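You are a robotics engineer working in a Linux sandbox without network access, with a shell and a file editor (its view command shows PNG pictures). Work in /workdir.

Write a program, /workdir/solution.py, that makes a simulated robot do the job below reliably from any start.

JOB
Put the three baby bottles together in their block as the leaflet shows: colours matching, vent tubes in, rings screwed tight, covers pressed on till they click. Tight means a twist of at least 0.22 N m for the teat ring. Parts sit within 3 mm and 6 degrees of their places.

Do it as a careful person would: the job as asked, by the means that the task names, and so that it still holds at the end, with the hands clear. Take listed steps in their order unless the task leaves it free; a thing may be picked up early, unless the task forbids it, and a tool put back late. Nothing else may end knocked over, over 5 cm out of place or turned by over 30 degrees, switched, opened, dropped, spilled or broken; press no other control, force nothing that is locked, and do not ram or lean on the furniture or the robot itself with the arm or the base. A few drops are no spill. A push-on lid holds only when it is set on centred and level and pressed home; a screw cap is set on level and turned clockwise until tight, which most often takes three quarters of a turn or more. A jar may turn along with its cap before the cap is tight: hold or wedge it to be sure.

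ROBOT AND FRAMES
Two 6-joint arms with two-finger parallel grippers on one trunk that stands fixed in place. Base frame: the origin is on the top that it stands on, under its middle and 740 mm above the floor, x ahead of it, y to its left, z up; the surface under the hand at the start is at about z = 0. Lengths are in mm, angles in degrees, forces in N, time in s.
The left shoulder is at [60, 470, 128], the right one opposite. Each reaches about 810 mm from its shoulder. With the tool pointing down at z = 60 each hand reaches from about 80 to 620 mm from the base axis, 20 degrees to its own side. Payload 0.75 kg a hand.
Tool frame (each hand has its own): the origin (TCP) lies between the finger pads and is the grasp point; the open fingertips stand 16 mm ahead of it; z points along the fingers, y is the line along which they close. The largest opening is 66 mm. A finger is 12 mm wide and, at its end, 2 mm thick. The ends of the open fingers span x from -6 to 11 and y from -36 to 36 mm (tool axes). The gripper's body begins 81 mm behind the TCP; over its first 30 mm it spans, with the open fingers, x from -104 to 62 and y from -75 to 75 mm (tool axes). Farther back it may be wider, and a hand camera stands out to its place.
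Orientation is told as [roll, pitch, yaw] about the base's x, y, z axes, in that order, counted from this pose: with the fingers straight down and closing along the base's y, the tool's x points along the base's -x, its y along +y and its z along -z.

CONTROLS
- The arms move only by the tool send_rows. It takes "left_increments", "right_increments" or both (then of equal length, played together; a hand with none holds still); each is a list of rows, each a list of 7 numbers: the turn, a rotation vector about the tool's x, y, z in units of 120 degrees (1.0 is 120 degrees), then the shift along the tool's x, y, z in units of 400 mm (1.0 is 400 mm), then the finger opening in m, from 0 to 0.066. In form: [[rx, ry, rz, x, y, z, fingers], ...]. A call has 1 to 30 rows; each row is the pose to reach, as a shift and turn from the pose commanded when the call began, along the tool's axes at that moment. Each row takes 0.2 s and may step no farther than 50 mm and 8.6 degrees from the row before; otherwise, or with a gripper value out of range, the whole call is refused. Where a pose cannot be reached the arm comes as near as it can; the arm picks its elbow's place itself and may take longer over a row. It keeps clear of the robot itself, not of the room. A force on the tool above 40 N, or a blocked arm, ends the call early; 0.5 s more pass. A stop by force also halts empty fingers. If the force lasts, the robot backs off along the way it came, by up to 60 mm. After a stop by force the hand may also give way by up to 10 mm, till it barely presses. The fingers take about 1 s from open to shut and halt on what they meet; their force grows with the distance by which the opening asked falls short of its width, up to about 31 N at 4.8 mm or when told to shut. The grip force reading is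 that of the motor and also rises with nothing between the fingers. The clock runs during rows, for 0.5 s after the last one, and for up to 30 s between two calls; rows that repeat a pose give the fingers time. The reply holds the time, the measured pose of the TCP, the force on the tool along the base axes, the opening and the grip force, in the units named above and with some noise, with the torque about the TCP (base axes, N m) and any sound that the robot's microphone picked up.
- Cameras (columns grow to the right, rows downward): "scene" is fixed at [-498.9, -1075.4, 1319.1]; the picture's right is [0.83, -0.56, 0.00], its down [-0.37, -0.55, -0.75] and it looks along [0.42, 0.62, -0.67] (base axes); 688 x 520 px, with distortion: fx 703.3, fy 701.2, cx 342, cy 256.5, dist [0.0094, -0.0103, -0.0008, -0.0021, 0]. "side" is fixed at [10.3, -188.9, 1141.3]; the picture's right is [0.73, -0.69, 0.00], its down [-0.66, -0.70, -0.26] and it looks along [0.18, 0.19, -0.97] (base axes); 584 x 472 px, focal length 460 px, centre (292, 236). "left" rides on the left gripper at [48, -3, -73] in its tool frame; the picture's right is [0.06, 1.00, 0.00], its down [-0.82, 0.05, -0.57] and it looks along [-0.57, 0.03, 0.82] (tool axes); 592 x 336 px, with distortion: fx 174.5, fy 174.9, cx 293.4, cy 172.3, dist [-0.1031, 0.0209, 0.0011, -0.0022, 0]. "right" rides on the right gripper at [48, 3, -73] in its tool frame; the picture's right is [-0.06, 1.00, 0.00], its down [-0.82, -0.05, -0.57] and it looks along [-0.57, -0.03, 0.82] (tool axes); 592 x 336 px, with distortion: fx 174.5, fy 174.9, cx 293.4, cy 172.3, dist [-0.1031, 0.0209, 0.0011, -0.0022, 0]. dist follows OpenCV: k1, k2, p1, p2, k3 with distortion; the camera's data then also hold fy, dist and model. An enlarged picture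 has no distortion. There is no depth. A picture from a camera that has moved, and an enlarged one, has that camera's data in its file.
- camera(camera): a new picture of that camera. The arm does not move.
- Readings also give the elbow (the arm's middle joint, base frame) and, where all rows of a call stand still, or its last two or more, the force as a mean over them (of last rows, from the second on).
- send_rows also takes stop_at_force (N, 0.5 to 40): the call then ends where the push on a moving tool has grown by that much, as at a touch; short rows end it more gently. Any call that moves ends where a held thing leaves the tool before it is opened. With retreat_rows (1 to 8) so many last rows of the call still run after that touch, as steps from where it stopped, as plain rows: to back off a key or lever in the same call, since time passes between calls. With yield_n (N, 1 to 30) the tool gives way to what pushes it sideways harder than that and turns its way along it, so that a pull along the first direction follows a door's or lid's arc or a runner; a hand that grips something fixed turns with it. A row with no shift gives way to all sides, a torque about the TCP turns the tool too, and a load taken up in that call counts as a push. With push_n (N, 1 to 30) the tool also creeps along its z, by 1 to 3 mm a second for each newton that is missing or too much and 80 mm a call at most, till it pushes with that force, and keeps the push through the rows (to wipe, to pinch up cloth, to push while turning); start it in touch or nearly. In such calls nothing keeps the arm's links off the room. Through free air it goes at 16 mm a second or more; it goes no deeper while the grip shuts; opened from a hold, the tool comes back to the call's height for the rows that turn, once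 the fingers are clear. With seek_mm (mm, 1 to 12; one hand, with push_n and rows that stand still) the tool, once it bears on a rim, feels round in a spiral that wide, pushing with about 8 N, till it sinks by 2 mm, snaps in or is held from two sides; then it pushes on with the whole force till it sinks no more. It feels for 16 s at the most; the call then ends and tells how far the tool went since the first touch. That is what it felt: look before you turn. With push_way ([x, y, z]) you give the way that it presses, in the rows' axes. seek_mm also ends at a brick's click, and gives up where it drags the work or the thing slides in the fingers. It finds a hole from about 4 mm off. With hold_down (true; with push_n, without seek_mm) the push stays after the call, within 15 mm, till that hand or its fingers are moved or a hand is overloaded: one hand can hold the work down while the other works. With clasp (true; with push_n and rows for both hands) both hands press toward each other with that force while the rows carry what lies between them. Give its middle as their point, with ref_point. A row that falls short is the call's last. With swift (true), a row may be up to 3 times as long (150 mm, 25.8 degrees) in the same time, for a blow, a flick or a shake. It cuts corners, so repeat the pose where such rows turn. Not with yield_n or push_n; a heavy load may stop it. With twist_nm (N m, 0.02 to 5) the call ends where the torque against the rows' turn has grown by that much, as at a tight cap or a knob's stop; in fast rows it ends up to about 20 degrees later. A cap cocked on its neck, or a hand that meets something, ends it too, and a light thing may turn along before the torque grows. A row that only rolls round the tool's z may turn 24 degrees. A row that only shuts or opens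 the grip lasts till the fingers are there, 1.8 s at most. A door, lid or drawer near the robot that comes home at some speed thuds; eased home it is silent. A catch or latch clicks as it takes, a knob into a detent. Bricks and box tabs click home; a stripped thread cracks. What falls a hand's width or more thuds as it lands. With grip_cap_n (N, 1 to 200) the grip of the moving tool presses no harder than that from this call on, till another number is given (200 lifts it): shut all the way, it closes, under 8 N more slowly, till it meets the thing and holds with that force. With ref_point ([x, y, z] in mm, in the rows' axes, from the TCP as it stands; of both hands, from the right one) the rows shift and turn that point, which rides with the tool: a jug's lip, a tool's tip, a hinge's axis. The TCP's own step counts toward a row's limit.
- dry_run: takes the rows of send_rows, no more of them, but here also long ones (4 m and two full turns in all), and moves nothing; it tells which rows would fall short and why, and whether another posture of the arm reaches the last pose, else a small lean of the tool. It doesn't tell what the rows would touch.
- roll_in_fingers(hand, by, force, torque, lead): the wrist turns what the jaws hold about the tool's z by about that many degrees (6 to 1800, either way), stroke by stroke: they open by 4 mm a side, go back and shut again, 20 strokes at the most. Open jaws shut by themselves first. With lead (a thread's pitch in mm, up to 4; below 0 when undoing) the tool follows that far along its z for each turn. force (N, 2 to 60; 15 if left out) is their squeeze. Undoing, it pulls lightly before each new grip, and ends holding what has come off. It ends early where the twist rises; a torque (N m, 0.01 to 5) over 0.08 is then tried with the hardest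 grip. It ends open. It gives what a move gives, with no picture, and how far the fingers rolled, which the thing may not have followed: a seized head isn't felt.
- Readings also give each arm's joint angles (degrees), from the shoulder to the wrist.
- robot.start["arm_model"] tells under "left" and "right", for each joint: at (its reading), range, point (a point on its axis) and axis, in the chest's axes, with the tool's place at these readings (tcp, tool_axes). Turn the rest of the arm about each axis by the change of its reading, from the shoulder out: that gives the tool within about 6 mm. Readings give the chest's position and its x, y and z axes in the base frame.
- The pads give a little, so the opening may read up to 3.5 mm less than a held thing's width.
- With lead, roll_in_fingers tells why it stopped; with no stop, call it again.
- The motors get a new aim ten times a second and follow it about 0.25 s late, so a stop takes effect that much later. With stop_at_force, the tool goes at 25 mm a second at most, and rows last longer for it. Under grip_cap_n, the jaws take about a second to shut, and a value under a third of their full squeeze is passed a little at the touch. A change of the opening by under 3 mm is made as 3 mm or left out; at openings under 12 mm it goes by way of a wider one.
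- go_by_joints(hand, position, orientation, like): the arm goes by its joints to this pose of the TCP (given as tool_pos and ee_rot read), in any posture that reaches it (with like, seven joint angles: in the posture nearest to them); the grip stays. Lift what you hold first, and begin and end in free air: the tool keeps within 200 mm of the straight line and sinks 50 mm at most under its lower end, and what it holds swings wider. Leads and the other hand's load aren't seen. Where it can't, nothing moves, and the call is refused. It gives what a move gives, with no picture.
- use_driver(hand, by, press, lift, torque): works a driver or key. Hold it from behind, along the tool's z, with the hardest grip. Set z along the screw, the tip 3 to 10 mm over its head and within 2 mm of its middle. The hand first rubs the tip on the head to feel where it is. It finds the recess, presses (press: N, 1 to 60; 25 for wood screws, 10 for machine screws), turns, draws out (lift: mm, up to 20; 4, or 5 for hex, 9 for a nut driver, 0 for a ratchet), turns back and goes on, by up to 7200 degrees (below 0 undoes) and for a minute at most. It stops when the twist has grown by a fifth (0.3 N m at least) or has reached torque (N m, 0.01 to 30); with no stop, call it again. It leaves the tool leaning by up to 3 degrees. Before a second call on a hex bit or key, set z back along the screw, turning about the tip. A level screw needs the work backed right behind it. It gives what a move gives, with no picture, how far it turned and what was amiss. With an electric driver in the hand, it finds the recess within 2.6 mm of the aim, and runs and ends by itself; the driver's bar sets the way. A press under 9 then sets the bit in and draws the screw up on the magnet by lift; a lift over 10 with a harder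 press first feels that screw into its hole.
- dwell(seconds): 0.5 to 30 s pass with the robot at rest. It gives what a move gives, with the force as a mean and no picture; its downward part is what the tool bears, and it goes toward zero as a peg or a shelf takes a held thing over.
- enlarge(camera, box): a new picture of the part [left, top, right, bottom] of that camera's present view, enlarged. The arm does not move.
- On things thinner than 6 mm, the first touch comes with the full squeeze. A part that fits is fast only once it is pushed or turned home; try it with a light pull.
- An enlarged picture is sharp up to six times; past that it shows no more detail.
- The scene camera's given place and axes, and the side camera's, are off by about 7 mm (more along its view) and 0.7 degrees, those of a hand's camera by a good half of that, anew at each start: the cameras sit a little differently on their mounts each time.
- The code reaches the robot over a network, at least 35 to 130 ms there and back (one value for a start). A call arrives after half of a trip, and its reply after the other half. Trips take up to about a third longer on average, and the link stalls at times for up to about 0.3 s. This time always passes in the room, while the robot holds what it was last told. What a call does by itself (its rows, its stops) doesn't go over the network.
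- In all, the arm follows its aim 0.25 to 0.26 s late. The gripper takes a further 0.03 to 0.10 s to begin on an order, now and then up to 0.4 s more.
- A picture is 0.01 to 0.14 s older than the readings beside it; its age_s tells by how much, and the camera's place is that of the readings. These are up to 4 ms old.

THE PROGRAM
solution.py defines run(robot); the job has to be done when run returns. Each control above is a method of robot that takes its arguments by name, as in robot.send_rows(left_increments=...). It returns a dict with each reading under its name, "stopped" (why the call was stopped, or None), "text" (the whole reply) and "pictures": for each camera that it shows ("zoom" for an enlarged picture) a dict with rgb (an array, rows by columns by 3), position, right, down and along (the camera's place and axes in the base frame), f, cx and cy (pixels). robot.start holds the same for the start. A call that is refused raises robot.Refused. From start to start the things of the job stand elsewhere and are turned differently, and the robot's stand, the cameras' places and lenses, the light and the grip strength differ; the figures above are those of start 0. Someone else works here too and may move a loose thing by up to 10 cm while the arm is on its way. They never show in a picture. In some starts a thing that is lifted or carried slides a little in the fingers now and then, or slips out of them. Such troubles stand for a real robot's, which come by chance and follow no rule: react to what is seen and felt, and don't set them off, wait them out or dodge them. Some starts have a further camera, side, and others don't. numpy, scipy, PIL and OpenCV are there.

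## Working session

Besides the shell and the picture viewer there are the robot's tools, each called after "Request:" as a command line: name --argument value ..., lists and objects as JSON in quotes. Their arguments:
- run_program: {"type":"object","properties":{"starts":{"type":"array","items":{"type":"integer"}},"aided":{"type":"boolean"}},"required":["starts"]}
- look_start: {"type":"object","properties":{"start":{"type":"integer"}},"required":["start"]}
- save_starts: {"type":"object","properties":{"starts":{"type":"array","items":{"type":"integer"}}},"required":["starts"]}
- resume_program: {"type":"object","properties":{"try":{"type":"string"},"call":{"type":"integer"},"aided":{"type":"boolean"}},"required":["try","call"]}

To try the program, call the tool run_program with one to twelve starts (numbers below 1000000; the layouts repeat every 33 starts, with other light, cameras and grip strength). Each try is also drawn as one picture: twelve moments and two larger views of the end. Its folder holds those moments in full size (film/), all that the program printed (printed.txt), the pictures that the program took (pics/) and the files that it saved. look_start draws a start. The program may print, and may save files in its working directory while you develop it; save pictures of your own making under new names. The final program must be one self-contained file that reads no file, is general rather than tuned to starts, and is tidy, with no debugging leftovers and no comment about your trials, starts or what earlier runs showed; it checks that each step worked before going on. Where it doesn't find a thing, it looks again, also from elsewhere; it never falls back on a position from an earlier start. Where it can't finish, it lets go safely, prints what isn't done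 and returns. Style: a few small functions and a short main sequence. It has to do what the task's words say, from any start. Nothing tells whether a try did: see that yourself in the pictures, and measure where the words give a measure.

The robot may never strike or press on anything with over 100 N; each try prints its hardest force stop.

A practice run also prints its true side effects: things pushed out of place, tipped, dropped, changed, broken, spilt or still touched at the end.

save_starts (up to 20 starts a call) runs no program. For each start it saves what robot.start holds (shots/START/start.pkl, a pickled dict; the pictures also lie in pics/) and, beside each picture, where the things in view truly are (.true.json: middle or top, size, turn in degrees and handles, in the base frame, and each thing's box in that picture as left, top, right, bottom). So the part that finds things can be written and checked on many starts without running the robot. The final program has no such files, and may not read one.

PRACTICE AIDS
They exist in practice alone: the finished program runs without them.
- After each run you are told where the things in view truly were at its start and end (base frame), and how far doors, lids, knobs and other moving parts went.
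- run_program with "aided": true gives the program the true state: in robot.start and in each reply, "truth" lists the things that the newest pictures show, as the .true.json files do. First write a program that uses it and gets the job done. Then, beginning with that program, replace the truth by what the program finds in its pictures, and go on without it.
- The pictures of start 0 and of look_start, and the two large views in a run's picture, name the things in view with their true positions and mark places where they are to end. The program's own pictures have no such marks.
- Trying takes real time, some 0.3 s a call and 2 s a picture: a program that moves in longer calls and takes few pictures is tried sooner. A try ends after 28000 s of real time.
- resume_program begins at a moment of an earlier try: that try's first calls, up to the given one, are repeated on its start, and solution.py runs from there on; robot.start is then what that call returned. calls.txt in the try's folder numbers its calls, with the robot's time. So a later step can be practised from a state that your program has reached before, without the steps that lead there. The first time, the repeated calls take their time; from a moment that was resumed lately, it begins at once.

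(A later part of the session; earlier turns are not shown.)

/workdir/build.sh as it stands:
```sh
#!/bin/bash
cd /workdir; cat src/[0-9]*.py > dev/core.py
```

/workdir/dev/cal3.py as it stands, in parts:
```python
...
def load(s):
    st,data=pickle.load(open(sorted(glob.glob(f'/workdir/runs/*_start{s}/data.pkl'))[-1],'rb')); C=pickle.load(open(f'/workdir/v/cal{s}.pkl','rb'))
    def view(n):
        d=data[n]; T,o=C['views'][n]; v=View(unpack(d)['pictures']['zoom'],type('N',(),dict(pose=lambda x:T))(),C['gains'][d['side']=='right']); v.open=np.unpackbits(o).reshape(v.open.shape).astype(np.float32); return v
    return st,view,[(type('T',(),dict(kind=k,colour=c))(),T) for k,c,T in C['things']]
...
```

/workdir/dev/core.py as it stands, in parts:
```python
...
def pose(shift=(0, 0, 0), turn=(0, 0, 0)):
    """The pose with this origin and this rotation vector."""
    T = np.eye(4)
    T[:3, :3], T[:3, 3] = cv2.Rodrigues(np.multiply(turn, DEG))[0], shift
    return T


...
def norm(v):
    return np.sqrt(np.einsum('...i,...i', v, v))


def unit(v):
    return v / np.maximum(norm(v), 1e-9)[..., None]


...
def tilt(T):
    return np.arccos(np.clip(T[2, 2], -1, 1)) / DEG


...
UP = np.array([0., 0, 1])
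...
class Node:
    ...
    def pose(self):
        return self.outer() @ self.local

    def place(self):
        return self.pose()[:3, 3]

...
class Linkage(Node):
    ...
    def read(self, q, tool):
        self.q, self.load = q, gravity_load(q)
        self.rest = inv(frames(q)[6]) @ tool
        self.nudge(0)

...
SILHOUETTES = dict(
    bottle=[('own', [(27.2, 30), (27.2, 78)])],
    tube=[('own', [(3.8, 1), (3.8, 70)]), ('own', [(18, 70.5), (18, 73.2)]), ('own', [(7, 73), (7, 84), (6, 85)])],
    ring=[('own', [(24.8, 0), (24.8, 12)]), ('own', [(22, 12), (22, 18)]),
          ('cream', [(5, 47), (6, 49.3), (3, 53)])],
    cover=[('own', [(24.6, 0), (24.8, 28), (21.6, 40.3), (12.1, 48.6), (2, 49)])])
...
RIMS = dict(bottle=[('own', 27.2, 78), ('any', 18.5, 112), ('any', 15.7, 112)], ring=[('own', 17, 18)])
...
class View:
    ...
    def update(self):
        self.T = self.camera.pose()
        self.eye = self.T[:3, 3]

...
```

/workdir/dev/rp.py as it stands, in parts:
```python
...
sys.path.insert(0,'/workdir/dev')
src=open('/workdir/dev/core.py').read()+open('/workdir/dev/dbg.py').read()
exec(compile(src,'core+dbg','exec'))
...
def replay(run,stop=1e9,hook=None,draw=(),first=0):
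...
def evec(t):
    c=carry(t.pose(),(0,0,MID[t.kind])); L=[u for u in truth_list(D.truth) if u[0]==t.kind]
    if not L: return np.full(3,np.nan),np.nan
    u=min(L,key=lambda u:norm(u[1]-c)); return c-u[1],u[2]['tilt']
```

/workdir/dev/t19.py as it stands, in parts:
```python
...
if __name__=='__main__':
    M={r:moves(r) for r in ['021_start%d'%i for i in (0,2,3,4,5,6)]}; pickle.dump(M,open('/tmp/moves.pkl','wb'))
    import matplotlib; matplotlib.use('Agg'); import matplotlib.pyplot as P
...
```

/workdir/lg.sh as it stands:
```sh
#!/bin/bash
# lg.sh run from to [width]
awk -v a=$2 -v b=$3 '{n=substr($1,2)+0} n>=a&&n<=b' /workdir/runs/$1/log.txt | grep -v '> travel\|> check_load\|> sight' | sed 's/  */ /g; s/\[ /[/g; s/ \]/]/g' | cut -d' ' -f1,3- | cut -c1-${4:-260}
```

```bash
cd /workdir; ls . dev; python3 - <<'E'
import pickle,numpy as np
np.set_printoptions(precision=2,suppress=True,linewidth=200)
home,out=pickle.load(open('runs/023_start0/exp.pkl','rb'))
print(home)
import collections
d=collections.defaultdict(list)
for nm,aw,q1,q2 in out: d[nm].append(np.r_[q1,q2])
for k,v in d.items():
    v=np.array(v); print(k,'mean',v.mean(0)[:6],'sd',v.std(0)[:6],'| later sd',v.std(0)[6:], 'drift',(v[:,6:]-v[:,:6]).std(0))
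E
grep -n 'real_run' -A12 dev/live.py | tail -3; tail -5 runs/023_start0/log.txt; cat runs/023_start0/calls.txt | tail -5
```

```text
.:
__pycache__
build.sh
dev
lg.sh
mk.sh
pics
runs
shots
solution.py
src
start0
v

dev:
__pycache__
ba.py
cal1.py
cal2.py
cal3.py
core.py
dbg.py
fing.py
fit0.py
fitdim.py
fric.py
fric2.py
fric3.py
fric4.py
geo.py
h.py
lib0.py
live.py
mont.py
off.py
pl.py
rp.py
summ.py
t1.py
t10.py
t11.py
t12.py
t13.py
t14.py
t15.py
t16.py
t17.py
t18.py
t19.py
t2.py
t20.py
t21.py
t22.py
t23.py
t24.py
t25.py
t3.py
t4.py
t5.py
t6.py
t7.py
t8.py
t9.py
[ 27.02  -8.12  78.49   0.23 108.79   2.2 ]
none mean [ 0.38  0.32 -0.07 -0.08  0.06  0.38] sd [0.32 0.48 0.52 0.2  0.17 0.48] | later sd [0.3  0.42 0.44 0.16 0.16 0.41] drift [0.05 0.06 0.09 0.09 0.08 0.08]
hold5 mean [ 0.23  0.39 -0.33 -0.02  0.06  0.61] sd [0.43 0.47 0.33 0.15 0.22 0.37] | later sd [0.41 0.46 0.3  0.15 0.2  0.36] drift [0.02 0.03 0.06 0.   0.05 0.06]
d8x1 mean [ 0.52  0.42 -0.05 -0.11  0.16  0.48] sd [0.1  0.07 0.14 0.05 0.09 0.08] | later sd [0.09 0.05 0.11 0.05 0.06 0.08] drift [0.01 0.04 0.05 0.   0.06 0.01]
d8x1b mean [ 0.51  0.39 -0.1  -0.1   0.07  0.38] sd [0.1  0.09 0.13 0.05 0.12 0.1 ] | later sd [0.09 0.08 0.12 0.05 0.12 0.09] drift [0.04 0.01 0.03 0.06 0.02 0.02]
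d14x1 mean [ 0.5   0.36 -0.05 -0.08  0.1   0.42] sd [0.11 0.1  0.11 0.05 0.1  0.08] | later sd [0.11 0.1  0.1  0.05 0.1  0.1 ] drift [0.01 0.02 0.03 0.   0.04 0.03]
d6x2 mean [ 0.39  0.38 -0.04 -0.11  0.02  0.32] sd [0.09 0.12 0.13 0.14 0.09 0.13] | later sd [0.09 0.11 0.12 0.13 0.07 0.14] drift [0.01 0.02 0.03 0.   0.05 0.01]
d10x2 mean [ 0.5   0.33 -0.04 -0.13 -0.02  0.41] sd [0.05 0.07 0.12 0.1  0.16 0.13] | later sd [0.06 0.06 0.12 0.11 0.15 0.12] drift [0.01 0.02 0.02 0.   0.03 0.01]
1722-            away=home+rng.choice([-1,1],6)*1.6
1723-            a.send([away,away,away,(away+home)/2,home]+list(home+pat)); q1=a.q.copy(); a.take(robot.dwell(seconds=1.0)); out.append((nm,away-home,q1-home,a.q-home))
1724-    pickle.dump((home,out),open('exp.pkl','wb'))
#90 233s . r27 p[ 328.4 -330.   333.7] F[-1  0 -2] Tz0.01 gap65.9  
#92 240s . r27 p[ 329.3 -329.5  333.6] F[1 0 0] Tz0.05 gap65.9  
#94 248s . r27 p[ 328.7 -328.6  332.9] F[2 0 1] Tz-0.02 gap65.9  
#96 256s . r27 p[ 329.1 -330.2  332.7] F[-1  0 -2] Tz-0.04 gap65.9  
#98 263s . r27 p[ 329.5 -329.2  332.8] F[2 1 3] Tz0.11 gap65.9  
95 249.5 s dwell
96 255.6 s send_rows
97 257.2 s dwell
98 263.2 s send_rows
99 264.8 s dwell
```

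```bash
cd /workdir; grep -n 'TROUBLE\|=== step' runs/021_start0/log.txt | head -30 | cut -c1-120; grep -n 'TROUBLE\|=== step' runs/021_start3/log.txt | head -12| cut -c1-120;  grep -n 'TROUBLE\|=== step' runs/021_start5/log.txt | head -30| cut -c1-120; for s in 2 4 6; do grep  'TROUBLE\|wiggle' runs/021_start$s/log.txt | cut -c1-120; done
```

```text
1:#0 0s === step 0 fit_bottle real 0
135:#79 118s     !! TROUBLE a bottle does not go onto its seat
163:#94 139s     !! TROUBLE a bottle does not go onto its seat
198:#114 163s     !! TROUBLE a bottle does not go onto its seat
232:#134 187s     !! TROUBLE a bottle does not go onto its seat
260:#149 208s     !! TROUBLE a bottle does not go onto its seat
291:#167 224s === step 1 fit_bottle real 394
331:#189 250s     !! TROUBLE the left arm stopped: stopped in row 3 (left hand): the force on the tool passed its limit 
364:#207 270s === step 2 fit_bottle real 481
415:#238 301s === step 3 fit_tube real 536
464:#267 333s === step 4 fit_tube real 590
503:#287 355s       !! TROUBLE a block is not where it was
825:#489 595s         !! TROUBLE the left arm stopped: stopped in row 6 (left hand): the held thing left the tool; the c
1289:#782 932s   !! TROUBLE not found: block
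1743:#1068 1272s   !! TROUBLE not found: block
2197:#1354 1614s   !! TROUBLE not found: block
2651:#1640 1947s   !! TROUBLE not found: block
3105:#1926 2279s   !! TROUBLE not found: block
1:#0 0s === step 0 fit_bottle real 0
143:#84 104s     !! TROUBLE a bottle does not go onto its seat
178:#104 128s === step 1 fit_bottle real 215
224:#130 157s === step 2 fit_bottle real 267
284:#166 208s     !! TROUBLE a bottle does not go onto its seat
317:#185 226s     !! TROUBLE the right arm stopped: stopped in row 2 (right hand): the force on the tool passed its limi
330:#190 230s       !! TROUBLE a bottle has slipped
347:#197 233s       !! TROUBLE a block is not where it was
799:#482 542s   !! TROUBLE not found: block
1251:#767 850s   !! TROUBLE not found: block
1703:#1052 1162s   !! TROUBLE not found: block
1:#0 0s === step 0 fit_bottle real 0
154:#90 120s === step 1 fit_bottle real 183
201:#117 151s === step 2 fit_bottle real 237
244:#140 177s === step 3 fit_tube real 287
289:#165 205s === step 4 fit_tube real 334
331:#187 232s === step 5 fit_tube real 379
364:#203 256s       !! TROUBLE a tube has slipped
377:#208 261s       !! TROUBLE a tube has slipped
393:#215 268s       !! TROUBLE a tube has slipped
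409:#222 277s       !! TROUBLE a tube has slipped
425:#229 286s       !! TROUBLE a tube has slipped
445:#239 295s       !! TROUBLE a tube has slipped
464:#248 304s       !! TROUBLE a tube has slipped
#124 146s     > wiggle left [ 39.5   0.4 108.4] 21.807431979548568
#355 439s     > wiggle right [ 3.7  0.1 19. ] 113.5243758098172
#359 450s     !! TROUBLE a ring does not go onto its seat
#374 462s     > wiggle right [ 4.8  0.  18.2] 113.533859499905
#410 545s   !! TROUBLE the fingers missed the ledge of a ring
#538 775s       !! TROUBLE a cover has slipped
#630 871s       !! TROUBLE a cover has slipped
#72 79s     > wiggle left [  3.    0.1 113.3] 21.94851772238917
#101 111s     > wiggle left [ 37.5   0.8 109.4] 21.894577972492577
#131 149s     > wiggle right [ 58.   -0.1 102. ] 21.78794402323321
#275 312s         !! TROUBLE a ring is not where it was
#451 590s   !! TROUBLE the fingers missed the ledge of a ring
#557 736s       !! TROUBLE a cover has slipped
#603 781s       !! TROUBLE a cover has slipped
#608 785s       !! TROUBLE a cover has slipped
#613 789s       !! TROUBLE a cover has slipped
#618 793s       !! TROUBLE a cover has slipped
#274 305s   !! TROUBLE the fingers missed the ledge of a ring
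#350 432s   !! TROUBLE the fingers missed the ledge of a ring
#466 610s         !! TROUBLE a cover is not where it was
```

```bash
cd /workdir; ./lg.sh 021_start0 55 100 230; echo; ./lg.sh 021_start3 66 86 230;  ./lg.sh 021_start3 145 170 230
```

```text
#55 look l bottleG 0.88 v1.0 s0.3 [300.4 155.9 -0.1] e[2 3 0] t0/0
#56 . l3 p[297.6 149.8 134.4] F[0 0 4] Tz-0.11 gap58.0 
#57 look l bottleG 0.87 v1.0 s0.2 [300.4 155.8 -0.1] e[2 3 0] t0/0
#58 . l2 p[297.9 149.7 118.9] F[0 -1 3] Tz-0.01 gap58.0 
#59 . l1 p[296.8 151.4 116.6] F[1 -3 3] Tz0.07 gap58.0 
#60 . l1 p[297.7 151.5 116.4] F[-2 2 1] Tz0.05 gap58.0 
#61 . l1 p[299.5 150.9 116.1] F[-2 2 1] Tz-0.06 gap58.0 
#61 trim [0.3 1. 0.6] -> [-1.4 -0.3 3.3]
#62 . l1 p[299.6 150.3 113.6] F[2 -1 4] Tz-0.18 gap58.0 
#63 . l1 p[298.4 150.4 113.] F[1 1 2] Tz-0.03 gap58.0 
#63 trim [-1.4 0.4 -1.1] -> [-0.1 0.3 -0.5]
#64 . l1 p[298. 150.3 115.] F[-2 3 6] Tz-0.08 gap34.2 {'grip_cap_n': 200} 
#65 . l5 p[297.6 150.3 165.8] F[0 1 -5] Tz0.03 gap34.2 
#66 look l bottleG 0.89 v0.7 s0.7 [2.3 0. 114.6] ax[-0.6 0.1] e[2 4 0] t1/1
#66 > put left block [-95. 0. 8.]t0 [140.8 56.6 122.2]t0
#67 . l11 p[135.6 54.8 176.] F[2 -6 2] Tz-0.02 gap34.2 
#68 look l bottleG 0.77 v0.7 s0.2 [2.2 0. 114.6] ax[-0.6 0.1] e[3 3 1] t0/0
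#69 . l3 p[135. 57.1 154.1] F[0 -2 3] Tz0.11 gap34.2 
#70 look l bottleG 0.79 v0.7 s0.1 [2.1 0. 114.6] ax[-0.6 0.1] e[2 3 1] t0/0
#71 . l1 p[136.2 55.8 152.5] F[-1 -1 2] Tz0.06 gap34.2 
#72 . l1 p[136.2 56.4 150.9] F[1 -4 2] Tz0.03 gap34.2 
#72 trim [1.4 -3. 2.2] -> [0. 0.2 5.2]
#73 . l1 p[136.4 56.6 149.9] F[-1 1 2] Tz0.09 gap34.2 
#73 trim [-0.1 -0.2 -0.8] -> [-0.1 -0.2 -0.8]
#74 . l2 p[136.4 55.6 141.3] F[-2 -3 12] Tz0.10 gap34.2 
#75 . l3 p[136.8 51.2 141.] F[-1 -6 30] Tz0.15 gap34.4 
#75 > wiggle left [2.1 0. 114.6] 7.754675544962433
#76 . l3 p[137. 51.1 141.1] F[-1 3 5] Tz0.00 gap34.2 
#77 . l17 p[137. 51.5 141.2] F[-2 3 4] Tz-0.03 gap34.2 
#78 . l3 p[137. 51.5 141.2] F[-1 4 4] Tz-0.03 gap34.2 
#79 . l17 p[136.6 52.3 137.2] F[1 0 1] Tz0.01 gap34.2 
#79 < False
#79 !! TROUBLE a bottle does not go onto its seat
#79 > recover 
#80 . l3 p[136.5 53.1 136.9] F[0 3 -1] Tz-0.05 gap34.2 
#81 . l2 p[135.7 53.3 160.9] F[-1 0 -5] Tz-0.02 gap34.2 
#81 > locate 
#81 > survey 0
#81 > install bottleG block
#81 > put left block [-95. 0. 8.]t0 [141.7 57.6 122.4]t1
#82 . l5 p[136.4 55.2 174.5] F[0 -1 3] Tz0.09 gap34.2 
#83 look l bottleG 0.71 v0.7 s2.3 [4.3 -0.1 114.7] ax[-2.1 0.2] e[3 0 1] t1/3
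#84 . l2 p[136.5 55.1 155.7] F[0 -2 3] Tz0.10 gap34.2 
#85 look l bottleG 0.59 v0.7 s1.3 [4.8 -0.2 115.6] ax[-0.3 0.2] e[3 2 5] t1/3
#86 . l1 p[135.8 54.1 153.7] F[-1 2 0] Tz0.11 gap34.2 
#87 . l1 p[136.8 54. 153.7] F[1 -2 2] Tz0.00 gap34.2 
#88 . l1 p[136.8 54.5 153.2] F[0 -3 3] Tz0.09 gap34.2 
#88 trim [-0.1 -3.1 1.4] -> [-0.1 0.2 3.7]
#89 . l1 p[136.6 54.7 151.1] F[0 -3 2] Tz0.01 gap34.2 
#89 trim [0.1 -0. -1.2] -> [0.1 -0. -1.2]
#90 . l2 p[136.9 49.3 149.1] F[0 -8 16] Tz0.03 gap34.2 
#90 > wiggle left [4.8 -0.2 115.6] 21.7536092344121
#91 . l3 p[136.9 49.3 149.1] F[-1 1 5] Tz0.01 gap34.2 
#92 . l17 p[137. 48.2 148.9] F[0 2 5] Tz-0.03 gap34.2 
#93 . l3 p[137. 48.2 148.9] F[-1 3 2] Tz-0.02 gap34.2 
#94 . l17 p[136.8 46.3 148.5] F[-1 2 3] Tz-0.05 gap34.2 
#94 < False
#94 !! TROUBLE a bottle does not go onto its seat
#94 > recover 
#95 . l3 p[136.7 46.6 148.6] F[0 4 -1] Tz-0.02 gap34.2 
#96 . l2 p[136. 46.8 173.9] F[0 0 -5] Tz-0.05 gap34.2 
#96 > locate 
#96 > survey 0
#96 > install bottleG block
#96 > put left block [-95. 0. 8.]t0 [142.4 54.3 123.3]t0
#97 . l3 p[136.1 54.7 175.8] F[-1 9 -3] Tz-0.12 gap34.2 
#98 look l bottleG 0.54 v0.7 s4.0 [9.5 -0.1 121.8] ax[-5.6 0.2] e[4 -5 -2] t5/11
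#99 . l2 p[135.1 60. 179.1] F[0 -10 2] Tz0.03 gap34.2 
#100 look l bottleG 0.64 v0.7 s3.3 [17.1 -0.4 119.2] ax[-9.1 0.4] e[3 -1 0] t4/6

#66 . l5 p[321.4 508.1 168.2] F[0 2 -4] Tz-0.07 gap35.5 
#67 look l bottleP 0.83 v0.7 s0.9 [21.1 -0.1 112.7] ax[-10.2 0.2] e[5 5 0] t1/1
#67 > put left block [95. 0. 8.]t0 [219. -68.6 122.3]t10
#68 . l25 p[212.8 -65.8 174.5] F[0 -1 2] Tz-0.04 gap35.5 
#69 look l bottleP 0.71 v0.7 s0.5 [20.9 -0.2 112.7] ax[-10.2 0.3] e[6 3 -1] t1/1
#70 . l2 p[213.7 -65.3 151.3] F[4 -14 3] Tz0.10 gap35.5 
#71 look l bottleP 0.72 v0.7 s0.4 [20.8 -0.2 112.8] ax[-10.2 0.3] e[6 2 -1] t0/1
#72 . l1 p[216.6 -66.2 148.4] F[3 -12 0] Tz0.10 gap35.5 
#73 . l1 p[216.7 -65.9 148.5] F[2 -14 2] Tz0.05 gap35.5 
#74 . l1 p[216.3 -63.7 148.5] F[-2 1 -4] Tz0.03 gap35.5 
#74 trim [3.6 -1.9 4.3] -> [-0.4 -2.5 7.]
#75 . l1 p[216.5 -65.5 150.1] F[-4 13 -4] Tz0.05 gap35.5 
#76 . l1 p[216.5 -65.5 150.] F[-2 12 -2] Tz0.03 gap35.5 
#77 . l1 p[216.4 -66.8 150.1] F[-1 5 0] Tz-0.01 gap35.5 
#78 . l1 p[216.1 -67.7 148.2] F[1 -7 2] Tz0.02 gap35.5 
#78 trim [-0.6 -0.7 -1.5] -> [0.7 2.1 0.4]
#79 . l2 p[217.6 -65.8 139.] F[3 -11 6] Tz0.03 gap35.5 
#80 . l2 p[218.9 -66.9 138.5] F[2 -7 14] Tz-0.04 gap35.5 
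#80 > wiggle left [20.8 -0.2 112.8] 7.646323931838489
#81 . l3 p[218.7 -66.4 138.6] F[3 -7 11] Tz-0.01 gap35.5 
#82 . l17 p[219. -65.8 138.7] F[2 -6 10] Tz-0.05 gap35.4 
#83 . l3 p[219. -65.8 138.7] F[0 -2 6] Tz-0.03 gap35.4 
#84 . l17 p[218. -63.5 131.1] F[-2 5 0] Tz0.05 gap35.0 
#84 < False
#84 !! TROUBLE a bottle does not go onto its seat
#84 > recover 
#85 . l3 p[217.8 -62.9 131.] F[-2 6 -2] Tz0.05 gap35.0 
#86 . l2 p[217.7 -63. 162.6] F[-4 12 -4] Tz-0.02 gap35.0 
#86 > locate 
#86 > survey 0
#86 > install bottleP block
#86 > put left block [95. 0. 8.]t0 [219.2 -68.4 122.3]t10
#145 . r1 p[209.8 258.3 103.8] F[0 -16 0] Tz0.03 gap57.9 
#146 . r1 p[209.2 259.8 105.5] F[0 1 2] Tz-0.08 gap57.9 
#146 trim [1.9 0.1 -1.5] -> [0.5 -0.3 -1.5]
#147 . r1 p[210.7 260.7 107.] F[-1 5 2] Tz-0.05 gap36.2 {'grip_cap_n': 200} 
#148 . r5 p[210.9 259.9 155.2] F[-1 -12 -2] Tz-0.01 gap36.2 
#149 look r bottleG 0.54 v0.8 s0.7 [-89.1 0. 62.9] ax[49.4 -0.1] e[4 3 1] t2/2
#149 > put right block [-95. 0. 8.]t0 [190.1 -251.8 116.3]t59
#150 . r27 p[192.5 -250.5 172.3] F[0 0 3] Tz0.05 gap36.2 
#151 look r bottleG 0.83 v0.7 s0.7 [-88.4 0. 62.4] ax[49.3 -0.1] e[7 1 0] t0/1
#152 look r bottleG 0.84 v0.7 s0.5 [-88.2 0.1 62.2] ax[49.3 -0.1] e[7 1 0] t0/1
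#153 . r2 p[192.8 -249.4 153.1] F[-1 1 2] Tz0.03 gap36.2 
#154 look r bottleG 0.83 v0.7 s0.3 [-88.1 0.1 62.] ax[49.3 -0.1] e[6 0 0] t1/1
#155 . r1 p[193.8 -250.6 153.3] F[-2 1 1] Tz0.03 gap36.2 
#156 . r1 p[194.2 -249. 152.5] F[-1 0 1] Tz-0.13 gap36.2 
#156 trim [2.5 -0.6 2.2] -> [0.3 -0.3 2.8]
#157 . r1 p[194.4 -248.3 148.3] F[-1 1 3] Tz-0.08 gap36.2 
#158 . r1 p[194.8 -248.8 147.8] F[0 1 2] Tz0.05 gap36.2 
#159 . r1 p[194.7 -249.6 147.4] F[0 2 1] Tz-0.02 gap36.2 
#160 . r1 p[194.1 -249.6 146.3] F[0 -1 2] Tz-0.06 gap36.2 
#160 trim [0.6 -1. -0.] -> [0.9 0.8 2.]
#161 . r2 p[195.7 -248.5 139.6] F[-1 -2 10] Tz0.14 gap36.0 
#162 . r3 p[204.1 -254.9 135.2] F[3 -10 34] Tz0.02 gap36.2 
#162 > wiggle right [-88.1 0.1 62.] 7.6153789088913975
#163 . r3 p[205.2 -255.2 134.5] F[-1 -1 10] Tz-0.06 gap36.2 
#164 . r17 p[207. -255.9 133.8] F[1 -2 12] Tz-0.03 gap36.2 
#165 . r3 p[207.4 -256. 133.6] F[1 -1 11] Tz-0.16 gap36.2 
#166 . r17 p[209.8 -257.1 132.6] F[3 -3 9] Tz0.05 gap36.2 
#166 < False
#166 !! TROUBLE a bottle does not go onto its seat
#166 > recover 
#167 . r3 p[210. -257. 132.5] F[0 1 1] Tz-0.04 gap36.2 
#168 . r2 p[208.6 -257.7 160.3] F[0 0 -4] Tz-0.01 gap36.2 
#168 > locate 
#168 > survey 0
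#168 > install bottleG block
#168 > put right block [-95. 0. 8.]t0 [205.5 -255.8 115.]t59
#169 . r26 p[204.9 -261.7 164.7] F[-4 -2 0] Tz0.09 gap36.0 
#170 look r bottleG 0.46 v0.8 s2.8 [-89.6 0.1 61.5] ax[50.4 -0.] e[-6 0 -2] t2/13
```

```bash
cd /workdir; grep -n '=== step' runs/021_start6/log.txt | cut -c1-60; ./lg.sh 021_start6 225 345 170 | grep -v ' trim \|> locate\|> survey'
```

```text
1:#0 0s === step 0 fit_bottle real 0
137:#81 89s === step 1 fit_bottle real 146
187:#110 118s === step 2 fit_bottle real 196
243:#144 150s === step 3 fit_tube real 255
286:#167 174s === step 4 fit_tube real 296
340:#197 207s === step 5 fit_tube real 352
390:#225 241s === step 6 fit_ring real 403
575:#341 414s === step 7 fit_ring real 791
650:#385 480s === step 8 fit_ring real 949
768:#462 603s === step 9 fit_cover real 1250
867:#514 658s === step 10 fit_cover real 1354
952:#567 708s === step 11 fit_cover real 1461
#225 look l bottleG 1.00 v0.5 s0.4 [94.9 -0.7 8.] ax[0. -0.] e[-2 -2 0] t0/0; tube1 0.99 v1.0 s0.2 [-0.5 -0.9 42.3] ax[0.7 0.9] e[-2 -2 -1] t1/0
#225 === step 6 fit_ring real 403
#225 > install ringO bottleO
#225 > pick right ringO [314.3 -292.2 19.6]t0 [0. 0. 55.]
#225 > reach_for right ringO [314.3 -292.2 19.6]t0 66
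#225 > park left
#226 . l15 p[270.4 470.8 314.8] F[4 0 3] Tz0.04 gap28.4 
#227 . r11 p[317.2 -285.7 79.4] F[2 0 4] Tz0.04 gap65.9 
#228 look r ringO 0.72 v1.0 s1.4 [312. -294.1 -0.4] e[-5 -2 -1] t0/0
#229 . r3 p[316.7 -285.4 41.8] F[1 0 3] Tz0.11 gap65.9 
#230 look r ringO 0.73 v1.0 s0.6 [311.9 -294.1 -0.4] e[-5 -2 -1] t0/0
#231 . r2 p[316.4 -285. 25.5] F[1 0 3] Tz0.06 gap65.9 
#232 . r1 p[315.2 -285.6 23.9] F[0 -3 1] Tz0.01 gap65.9 
#233 . r1 p[316.2 -285.4 23.8] F[3 1 1] Tz-0.06 gap65.9 
#234 . r1 p[316.2 -285.7 18.7] F[-2 0 2] Tz-0.06 gap65.9 
#235 . r1 p[315.5 -285.9 18.1] F[1 0 6] Tz0.09 gap48.4 {'grip_cap_n': 200} 
#236 . r4 p[312. -286.6 70.7] F[0 -1 -5] Tz0.07 gap48.4 
#237 look r ringO 0.80 v0.7 s0.5 [1.5 -0.1 18.4] ax[-1.1 -0.1] e[-5 -2 0] t2/1
#237 > put right bottleO [0. 0. 105.5]t0 [116.7 -28.9 131.8]t1
#238 . r14 p[111.1 -23.2 185.5] F[-1 -10 -3] Tz-0.05 gap48.4 
#239 look r block 0.74 v0.3 s1.2 [116. -30.4 -0.3] e[-3 0 0] t0/0; bottleO 0.68 v0.3 s0.8 [0.4 -0.5 8.2] ax[0. 0.] e[-3 -1 0] t0/0; ringO 0.76 v0.7 s0.4 [1.4 -0. 18.8] ax
#240 . r4 p[111. -20.5 156.7] F[1 1 3] Tz0.01 gap48.4 
#241 look r block 0.72 v0.3 s0.9 [116.1 -30.4 -0.3] e[-3 0 0] t0/0; -bottleO 0.70 v0.3 s1.5 [0.4 -0.5 8.2] ax[0. 0.] e[-3 -1 0] t0/0; ringO 0.76 v0.7 s0.5 [1.3 -0. 19.] a
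#242 . r1 p[108.7 -21.5 155.4] F[1 -2 1] Tz0.08 gap48.4 
#243 . r1 p[109.7 -22. 154.3] F[0 0 2] Tz0.12 gap48.4 
#244 . r1 p[109.2 -21.9 150.4] F[2 1 3] Tz0.06 gap48.4 
#245 . r1 p[109.1 -22. 150.] F[1 0 3] Tz0.04 gap48.4 
#246 . r1 p[109.2 -22. 149.3] F[-1 -3 1] Tz0.01 gap48.4 
#247 . r1 p[110.6 -22.5 148.1] F[0 -6 -1] Tz0.06 gap48.4 
#248 . r1 p[110.3 -21.4 141.1] F[1 1 3] Tz0.07 gap48.4 
#249 . r1 p[109.9 -21.7 133.8] F[1 3 6] Tz0.06 gap48.4 
#249 > let_go right bottleO
#250 . r1 p[109.9 -21.9 131.7] F[0 1 4] Tz0.07 gap64.5 
#251 . r5 p[108.3 -25.1 186.1] F[1 -1 -4] Tz-0.04 gap64.5 
#252 look r block 0.69 v0.5 s0.8 [116.2 -30.4 -0.2] e[-3 0 0] t0/0; -bottleO 0.67 v0.2 s0.3 [0.5 -0.6 8.2] ax[0. 0.] e[-3 -1 0] t0/0; ringO 0.71 v1.0 s0.6 [-0.3 0.2 103.3
#252 > screw ringO
#252 > reach_for right ringO [116.1 -29.6 141.6]t0 58
#253 . r12 p[106.7 -20.5 202.6] F[1 11 3] Tz-0.08 gap58.5 
#254 look r block 0.56 v0.5 s0.6 [116.3 -30.8 -0.3] e[-3 -1 0] t0/0; -bottleO 0.00 v0.1 s0.0 [0.4 -0.5 8.2] ax[0. 0.] e[-3 -1 0] t0/0; ringO 0.62 v1.0 s0.5 [-0.4 0.3 103.
#255 . r1 p[108.5 -26.6 205.4] F[2 10 4] Tz0.09 gap58.5 
#256 look r block 0.59 v0.5 s0.2 [116.4 -30.9 -0.3] e[-3 -1 0] t0/0; -bottleO 0.70 v0.2 s0.6 [0.4 -0.5 8.2] ax[0. 0.] e[-3 -1 0] t0/0; ringO 0.62 v1.0 s0.3 [-0.1 0.5 103.
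#257 . r4 p[109.6 -24.6 170.2] F[0 1 3] Tz0.02 gap58.5 
#258 look r block 0.61 v0.4 s0.4 [116.5 -30.8 -0.2] e[-3 -1 0] t0/0; -bottleO 0.80 v0.2 s0.5 [0.4 -0.5 8.2] ax[0. 0.] e[-3 -1 0] t0/0; ringO 0.64 v1.0 s0.6 [-0.2 0.4 103.
#259 . r2 p[109.6 -25.1 154.2] F[0 2 3] Tz0.06 gap58.5 
#260 . r1 p[108.7 -24.1 151.6] F[0 -4 0] Tz0.06 gap58.5 
#261 . r1 p[110.1 -22.7 150.2] F[0 -5 0] Tz0.09 gap58.5 
#262 . r1 p[109.3 -23.1 150.5] F[-1 -6 -2] Tz0.05 gap58.5 
#263 . r1 p[109.1 -23.5 146.3] F[0 1 3] Tz0.06 gap58.5 
#264 . r1 p[108.9 -23.9 145.1] F[0 -3 1] Tz0.07 gap41.2 {'grip_cap_n': 200} 
#265 . r3 p[108.9 -24.2 144.8] F[1 6 15] Tz0.02 gap41.2 
#266 . r30 p[109.7 -24.6 143.] F[1 6 15] Tz0.14 gap41.2 {'twist_nm': 0.27} 
#267 . r1 p[109.7 -24.9 143.] F[0 2 11] Tz0.15 gap41.2 {'twist_nm': 0.27} 
#268 . r3 p[109.7 -24.4 143.2] F[0 -2 2] Tz-0.01 gap41.2 
#269 . r1 p[109.5 -23.9 143.1] F[1 -1 0] Tz0.09 gap58.1 
#270 . r30 p[109.7 -22.8 148.9] F[0 -1 -1] Tz-0.13 gap58.1 
#271 . r4 p[109.5 -23.1 149.3] F[-1 1 -1] Tz-0.09 gap58.1 
#272 look r block 0.65 v0.3 s0.5 [116.5 -30.9 -0.2] e[-3 -1 0] t0/0; -bottleO 0.71 v0.2 s1.8 [0.4 -0.5 8.2] ax[0. 0.] e[-3 0 0] t0/0; ringO 0.65 v1.0 s1.7 [-1.8 -0.4 101.
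#273 . r1 p[108.9 -25.2 141.7] F[2 10 1] Tz-0.09 gap58.1 
#274 . r1 p[108.9 -25.6 141.6] F[0 5 0] Tz0.01 gap47.3 {'grip_cap_n': 200} 
#274 !! TROUBLE the fingers missed the ledge of a ring
#274 > recover 
#275 . r3 p[108.5 -25. 141.6] F[1 0 0] Tz-0.02 gap47.3 
#275 > let_go right
#276 . r1 p[108.6 -25.4 141.5] F[0 1 -1] Tz0.04 gap63.3 
#277 . r4 p[108. -28. 197.2] F[0 1 -3] Tz0.01 gap63.3 
#277 > install ringP bottleP
#277 > pick right ringP [257.7 -148.3 19.6]t0 [0. 0. 55.]
#277 > reach_for right ringP [257.7 -148.3 19.6]t0 66
#278 . r16 p[255.8 -138.1 82.9] F[2 1 2] Tz0.09 gap65.9 
#279 look r ringP 0.61 v1.0 s0.9 [256.2 -150.5 -0.4] e[-5 -3 -1] t0/0
#280 . r3 p[255.1 -140. 44.3] F[0 2 3] Tz-0.07 gap65.9 
#281 look r ringP 0.64 v1.0 s1.3 [256.2 -150.6 -0.4] e[-5 -3 -1] t0/0
#282 . r2 p[254.6 -141.2 27.9] F[0 1 2] Tz0.10 gap65.9 
#283 . r1 p[255.8 -140.1 27.1] F[1 1 2] Tz-0.05 gap65.9 
#284 . r1 p[255.9 -140.7 22.1] F[-1 1 4] Tz-0.11 gap65.9 
#285 . r1 p[255.7 -140.8 21.7] F[-1 0 4] Tz-0.05 gap48.4 {'grip_cap_n': 200} 
#286 . r5 p[254.1 -143.6 72.] F[0 -1 -5] Tz0.05 gap48.4 
#287 look r ringP 0.69 v0.8 s1.1 [1.4 -0. 20.8] ax[-1.3 -0.1] e[-4 -2 -2] t1/0
#287 > put right bottleP [0. 0. 105.5]t0 [115.5 -125.3 133.9]t1
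#288 . r8 p[109.7 -121.3 178.9] F[2 8 1] Tz0.11 gap48.4 
#289 look r -bottleP 0.19 v0.3 s0.9 [-95.3 0.4 7.8] ax[0. -0.] e[-4 -2 0] t0/0; ringP 0.71 v0.8 s0.6 [1. -0. 21.4] ax[-1.3 -0.3] e[-3 0 -3] t1/1; -tube0 0.00 v0.2 s0.3 [-
#290 . r1 p[105.7 -122.3 180.] F[0 0 -4] Tz0.11 gap48.4 
#291 look r -bottleP 0.21 v0.3 s1.1 [-95.3 0.4 7.8] ax[0. -0.] e[-4 -2 0] t0/0; ringP 0.74 v0.8 s0.3 [1. -0. 21.7] ax[-1.7 -0.3] e[-3 0 -5] t1/1; -tube0 0.00 v0.1 s0.0 [-
#292 . r1 p[107. -117. 186.5] F[-1 -1 -4] Tz-0.10 gap48.4 
#293 look r -bottleP 0.40 v0.3 s0.9 [-95.2 0.4 7.8] ax[0. -0.] e[-4 -2 0] t0/0; ringP 0.70 v0.8 s0.2 [1. -0. 21.6] ax[-1.9 -0.2] e[-3 -1 -4] t0/3; -tube0 0.62 v0.3 s0.5 [
#294 . r5 p[107.1 -118.3 159.4] F[0 0 4] Tz-0.06 gap48.4 
#295 look r -bottleP 0.22 v0.3 s1.5 [-95.2 0.4 7.8] ax[0. -0.] e[-4 -2 0] t0/0; ringP 0.74 v0.8 s0.2 [1. -0. 21.7] ax[-1.8 -0.3] e[-3 0 -4] t1/3; -tube0 0.00 v0.0 s0.0 [-
#296 . r1 p[106.9 -119.5 157.5] F[0 3 2] Tz-0.06 gap48.4 
#297 . r1 p[106.8 -118.8 153.2] F[0 0 3] Tz-0.03 gap48.4 
#298 . r2 p[107.8 -119.2 143.3] F[0 0 2] Tz0.09 gap48.4 
#299 . r1 p[107.6 -118.8 135.9] F[-1 1 3] Tz0.07 gap48.4 
#299 > let_go right bottleP
#300 . r1 p[107.4 -119.1 134.5] F[0 2 3] Tz-0.04 gap64.4 
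#301 . r5 p[106.1 -122.3 192.5] F[2 1 -4] Tz0.05 gap64.4 
#302 look r -bottleP 0.00 v0.2 s0.0 [-95.2 0.4 7.8] ax[0. -0.] e[-5 -2 0] t0/0; ringP 0.65 v1.0 s1.0 [-0.5 -1.1 103.8] ax[-0.1 -0.1] e[-4 -2 -2] t0/0; -tube0 0.00 v0.0 s0
#302 > screw ringP
#302 > reach_for right ringP [115.8 -126.4 141.8]t0 58
#303 . r25 p[107.1 -120.1 205.5] F[-3 -6 -5] Tz-0.09 gap58.4 
#304 look r -bottleP 0.00 v0.2 s0.0 [-95.2 0.4 7.8] ax[0. -0.] e[-5 -2 0] t0/0; ringP 0.74 v1.0 s0.5 [-0.5 -1.1 103.9] ax[-0.2 -0.1] e[-4 -2 -2] t0/0; -tube0 0.00 v0.0 s0
#305 . r3 p[108.6 -118.4 169.1] F[0 0 3] Tz-0.09 gap58.4 
#306 look r -bottleP 0.07 v0.2 s0.8 [-95.2 0.4 7.8] ax[0. -0.] e[-5 -2 0] t0/0; ringP 0.68 v1.0 s0.9 [-0.5 -1.1 103.8] ax[-0.2 0.2] e[-4 -2 -2] t0/0; -tube0 0.00 v0.0 s0.
#307 . r2 p[108.9 -119.2 151.] F[-1 1 3] Tz-0.11 gap58.4 
#308 . r1 p[109.1 -119.3 144.6] F[0 1 4] Tz0.01 gap58.4 
#309 . r1 p[109.2 -120.1 143.1] F[0 1 5] Tz0.09 gap41.6 {'grip_cap_n': 200} 
#310 . r3 p[108.8 -120.4 142.8] F[-2 -2 12] Tz0.00 gap41.6 
#311 . r30 p[108.8 -119.7 141.6] F[0 4 9] Tz0.18 gap41.6 {'twist_nm': 0.27} 
#312 . r18 p[109.1 -120.8 140.3] F[0 2 10] Tz0.13 gap41.6 {'twist_nm': 0.27} 
#313 . r3 p[109.2 -120.9 140.5] F[2 2 3] Tz0.08 gap41.6 
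#314 . r1 p[108.9 -120.8 140.7] F[2 2 0] Tz-0.07 gap57.5 
#315 . r30 p[108.8 -120.3 146.7] F[1 4 0] Tz-0.08 gap57.5 
#316 . r18 p[108.2 -120.3 146.9] F[0 2 0] Tz-0.06 gap57.5 
#317 look r -bottleP 0.15 v0.2 s0.4 [-95.2 0.4 7.8] ax[0. -0.] e[-4 -1 0] t0/0; ringP 0.71 v1.0 s1.7 [-1.1 -0.4 102.7] ax[-0.1 0.4] e[-3 -1 0] t0/0; -tube0 0.00 v0.0 s0.0
#318 . r1 p[107.7 -120.5 145.3] F[0 1 2] Tz-0.05 gap57.5 
#319 . r1 p[110.1 -120.6 144.9] F[0 2 2] Tz0.03 gap57.5 
#320 . r1 p[108.7 -119.7 144.6] F[0 3 2] Tz-0.09 gap57.5 
#321 . r1 p[109.1 -119.8 144.4] F[1 2 3] Tz0.06 gap57.5 
#322 . r1 p[108.9 -120.1 144.3] F[0 0 2] Tz-0.01 gap41.0 {'grip_cap_n': 200} 
#323 . r3 p[108.3 -120.3 144.1] F[-1 4 19] Tz0.03 gap41.0 
#324 . r30 p[108. -120.7 141.2] F[0 0 16] Tz0.14 gap40.7 {'twist_nm': 0.27} 
#325 . r18 p[109.1 -119.8 141.6] F[3 8 15] Tz0.33 gap40.7 {'twist_nm': 0.27} 
#326 . r3 p[109.4 -119.4 141.8] F[0 3 2] Tz-0.03 gap40.7 
#327 . r1 p[109.3 -119.4 141.9] F[1 3 2] Tz0.00 gap57.8 
#328 . r30 p[108.7 -119.3 147.3] F[1 0 -1] Tz-0.06 gap57.8 
#329 . r19 p[107.7 -118.4 146.5] F[1 6 -1] Tz-0.09 gap57.8 
#330 look r -bottleP 0.17 v0.2 s0.1 [-95.2 0.4 7.8] ax[0. -0.] e[-4 -2 0] t0/0; ringP 0.70 v1.0 s1.8 [-0.4 -0.5 100.8] ax[-0.1 0.4] e[-3 -2 0] t0/0; -tube0 0.00 v0.0 s0.0
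#331 . r1 p[107.6 -118.6 143.] F[0 4 2] Tz-0.07 gap57.8 
#332 . r1 p[109.9 -120. 141.9] F[1 6 1] Tz-0.13 gap57.8 
#333 . r1 p[108.3 -120.3 141.3] F[0 3 1] Tz-0.07 gap57.8 
#334 . r1 p[108.2 -119.8 141.3] F[0 1 0] Tz-0.02 gap57.8 
#335 . r1 p[107.8 -118.7 141.5] F[1 2 -1] Tz0.01 gap40.9 {'grip_cap_n': 200} 
#336 . r3 p[107.4 -119.3 140.8] F[1 8 29] Tz0.08 gap40.9 
#337 . r30 p[106.9 -120.7 141.2] F[0 2 2] Tz-0.09 gap40.7 {'twist_nm': 0.27} stopped in row 7 (right hand): the torque grew by the amount asked; the commanded pose is now
#338 . r3 p[106.9 -120.6 141.2] F[0 1 1] Tz-0.08 gap40.7 
#338 > let_go right
#339 . r1 p[106.9 -120.5 141.3] F[0 -1 0] Tz-0.09 gap56.8 
#340 . r4 p[107.6 -120.2 197.1] F[-1 0 -4] Tz-0.12 gap56.8 
#341 look r -bottleP 0.04 v0.1 s0.0 [-95.2 0.4 7.8] ax[0. -0.] e[-4 -2 0] t0/0; ringP 0.69 v1.0 s0.4 [-0.7 0.1 100.5] ax[-0.1 0.2] e[-3 -2 0] t0/0; -tube0 0.00 v0.0 s0.0 
#341 === step 7 fit_ring real 791
#341 > install ringO bottleO
#341 > screw ringO
#341 > reach_for left ringO [115.6 -31.3 140.1]t0 58
#341 > park right
#342 . r30 p[287.7 -440.7 318.2] F[3 0 0] Tz0.06 gap56.8 
#343 . r3 p[279. -460.4 324.4] F[4 0 1] Tz0.07 gap56.8 
#344 . l20 p[116.5 -29.5 200.3] F[-2 12 -4] Tz-0.08 gap58.4 
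#345 look l block 0.70 v0.6 s0.8 [116.5 -31.6 -0.2] e[-3 -2 0] t0/0; -bottleO 0.00 v0.1 s0.0 [0.6 -0.4 8.2] ax[0. -0.] e[-2 -1 0] t0/0; ringO 0.62 v1.0 s0.9 [-1.7 0.4 102
```

```bash
cd /workdir; cat dev/t24.py; cat dev/t25.py
```

```text
from rp import *
def one(run):
    out=[]
    def hook(S,n,arm,v,fits,R):
        t=arm.held
        if t and t in fits and norm((t.place()-S.block.place())[:2])<140 and t.place()[2]>20 and tilt(t.pose())<15:
            H=[h for h in S.things if h.parent and h.kind==dict(tube='bottle',ring='bottle',cover='ring').get(t.kind)] or [S.block]
            h=min(H,key=lambda h:norm((h.place()-t.place())[:2])); e,tl=evec(t); eh,_=evec(h)
            if t.kind=='bottle' or norm((h.place()-t.place())[:2])<12:
                x=unit(arm.tool.pose()[:3,0]*(1,1,0)); d=e-eh
                out.append((t.kind,run,n,d@x,d@np.cross(x,UP),e[2],eh[2],tilt(t.pose()),tl,fits[t].share,fits[h].share if h in fits else 0,fits[S.block].share))
    replay(run,700,hook); return out
if __name__=='__main__':
    from multiprocessing import Pool
    L=sum(Pool(2).map(one,[os.path.basename(f) for a in sys.argv[1:] for f in sorted(glob.glob('/workdir/runs/'+a))],1),[]); pickle.dump(L,open('/tmp/t24.pkl','wb')); np.set_printoptions(precision=2)
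    for k in ('bottle','tube','ring','cover'):
        A=np.array([l[3:] for l in L if l[0]==k]); A=A[np.isfinite(A).all(1)]; print(k,len(A),'x y z zh tilt true share sh.h sh.b\n  mean',A.mean(0),'\n  sd  ',A.std(0),'\n  min ',A.min(0),'\n  max ',A.max(0))
from rp import *
def one(run):
    out=[]
    def hook(S,n,arm,v,fits,R):
        for t,f in fits.items():
            if t.kind in('ring','cover','tube','bottle') and t.seen and norm(carry(t.pose(),(0,0,MIDDLE[t.kind]))-v.eye)<190 and t is not arm.held and tilt(t.pose())<5:
                T=t.pose().copy(); e,_=evec(t)
                E=Edges(v,t,T,S.others(t),lambda r:4)
                if E.count<8: continue
                vote=E.score*np.exp(-(E.offsets/2)**2/2); k=vote.argmax(1); i=np.arange(E.count); off=E.offsets[i,k]/norm(E.rows[:,:3]); ok=vote[i,k]>.25
                P=np.array([np.linalg.solve(*(lambda r:(np.eye(3),np.zeros(3)))(0))]); L=carry(inv(T),E.points); eye=carry(inv(T),v.eye); az=(unit(L[:,:2])@unit(eye[:2]))
                out.extend((t.kind,bool(t.parent),E.piece[j],L[j,2],az[j],off[j],ok[j],e[2]) for j in i)
    replay(run,700,hook); return out
if __name__=='__main__':
    from multiprocessing import Pool
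    L=sum(Pool(2).map(one,[os.path.basename(f) for a in sys.argv[1:] for f in sorted(glob.glob('/workdir/runs/'+a))],1),[]); np.set_printoptions(precision=2)
    for k in ('bottle','tube','ring','cover'):
      for par in (False,True):
        A=np.array([l[2:] for l in L if l[0]==k and l[1]==par],float); print(k,'seated' if par else 'table','ez %.2f'%np.nanmean(A[:,5])); G={}
        for p,z,az,off,ok,_ in A: G.setdefault((int(p),int(round(z/6)*6),'near' if az>.5 else 'far' if az<-.5 else 'side'),[]).append((off,ok))
        print('   ',' '.join('p%d z%d %s %.2f(%d%%)'%(*g,np.median([o for o,ok in v if ok] or [9]),100*np.mean([ok for _,ok in v])) for g,v in sorted(G.items()) if len(v)>40))
```

```bash
cd /workdir; ./build.sh; cp dev/core.py dev/core021.py; cp dev/dbg.py dev/dbg021.py; cd dev
cat > t26.py <<'E'
import sys,os,glob,pickle
src=open('/workdir/dev/rp.py').read().replace('dev/core.py','dev/core021.py').replace('dev/dbg.py','dev/dbg021.py')
exec(src)
def one(a):
    run,sil=a; SILHOUETTES.update(sil[0]); RIMS.update(sil[1]); out=[]
    def hook(S,n,arm,v,fits,R):
        t=arm.held
        if t and t in fits and norm((t.place()-S.block.place())[:2])<140 and t.place()[2]>20 and tilt(t.pose())<15:
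            H=[h for h in S.things if h.parent and h.kind==dict(tube='bottle',ring='bottle',cover='ring').get(t.kind)] or [S.block]
            h=min(H,key=lambda h:norm((h.place()-t.place())[:2])); e,tl=evec(t); eh,_=evec(h)
            if t.kind=='bottle' or norm((h.place()-t.place())[:2])<12:
                x=unit(arm.tool.pose()[:3,0]*(1,1,0)); d=e-eh
                out.append((t.kind,d@x,d@np.cross(x,UP),e[2],tilt(t.pose()),tl,fits[t].share))
        for t,f in fits.items():
            if t.parent and t is not arm.held and t.seen and t.kind!='fingers' and norm((t.place()-arm.tool.place())[:2])<40:
                e,tl=evec(t); eh,_=evec(t.parent); x=unit(arm.tool.pose()[:3,0]*(1,1,0)); d=e-eh
                out.append((t.kind+'S',d@x,d@np.cross(x,UP),e[2],tilt(t.pose()),tl,f.share))
    replay(run,700,hook); return out
def model(rk=24.8,rl=22,teat=0,rim=17,dc=0,hc=0,dk=0,df=0):
    return dict(tube=[('own', [(3.8, 1), (3.8, 70)]), ('own', [(18-df, 70.5), (18-df, 73.2)]), ('own', [(7-dk, 73), (7-dk, 84-dk), (6-dk, 85-dk)])],
    ring=[('own', [(rk, 0), (rk, 12)]), ('own', [(rl, 12), (rl, 18)]), ('cream', [(5, 47+teat), (6, 49.3+teat), (3, 53+teat)])],
    cover=[('own', [(24.6-dc, 0), (24.8-dc, 28), (21.6-dc, 40.3-hc), (12.1-dc, 48.6-hc), (2, 49-hc)])]),dict(ring=[('own',rim,18)])
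if __name__=='__main__':
    from multiprocessing import Pool
    np.set_printoptions(precision=2); P=Pool(2)
    for kw in eval(sys.argv[1]):
        L=sum(P.map(one,[('021_start%d'%i,model(**kw)) for i in (2,4,6,5)],1),[]); print('==',kw)
        for k in ('tube','tubeS','ring','ringS','cover','coverS'):
            A=np.array([l[1:] for l in L if l[0]==k]); A=A[np.isfinite(A).all(1)]; print('%-6s'%k,len(A),'med',np.median(A,0),'sd',A.std(0),flush=True)
E
export OMP_NUM_THREADS=1 OPENBLAS_NUM_THREADS=1
(python3 t26.py "[{},dict(rk=24.4,dc=.45,dk=.6),dict(rl=21.6,dc=.45,hc=.7,dk=.6,df=.2),dict(teat=-1,dc=.8,hc=.7,dk=1),dict(rim=16.5,dc=.8,hc=0,df=.3)]" > /tmp/t26.out 2>&1 &) ; sleep 1; echo
```

```text
(no output)
```

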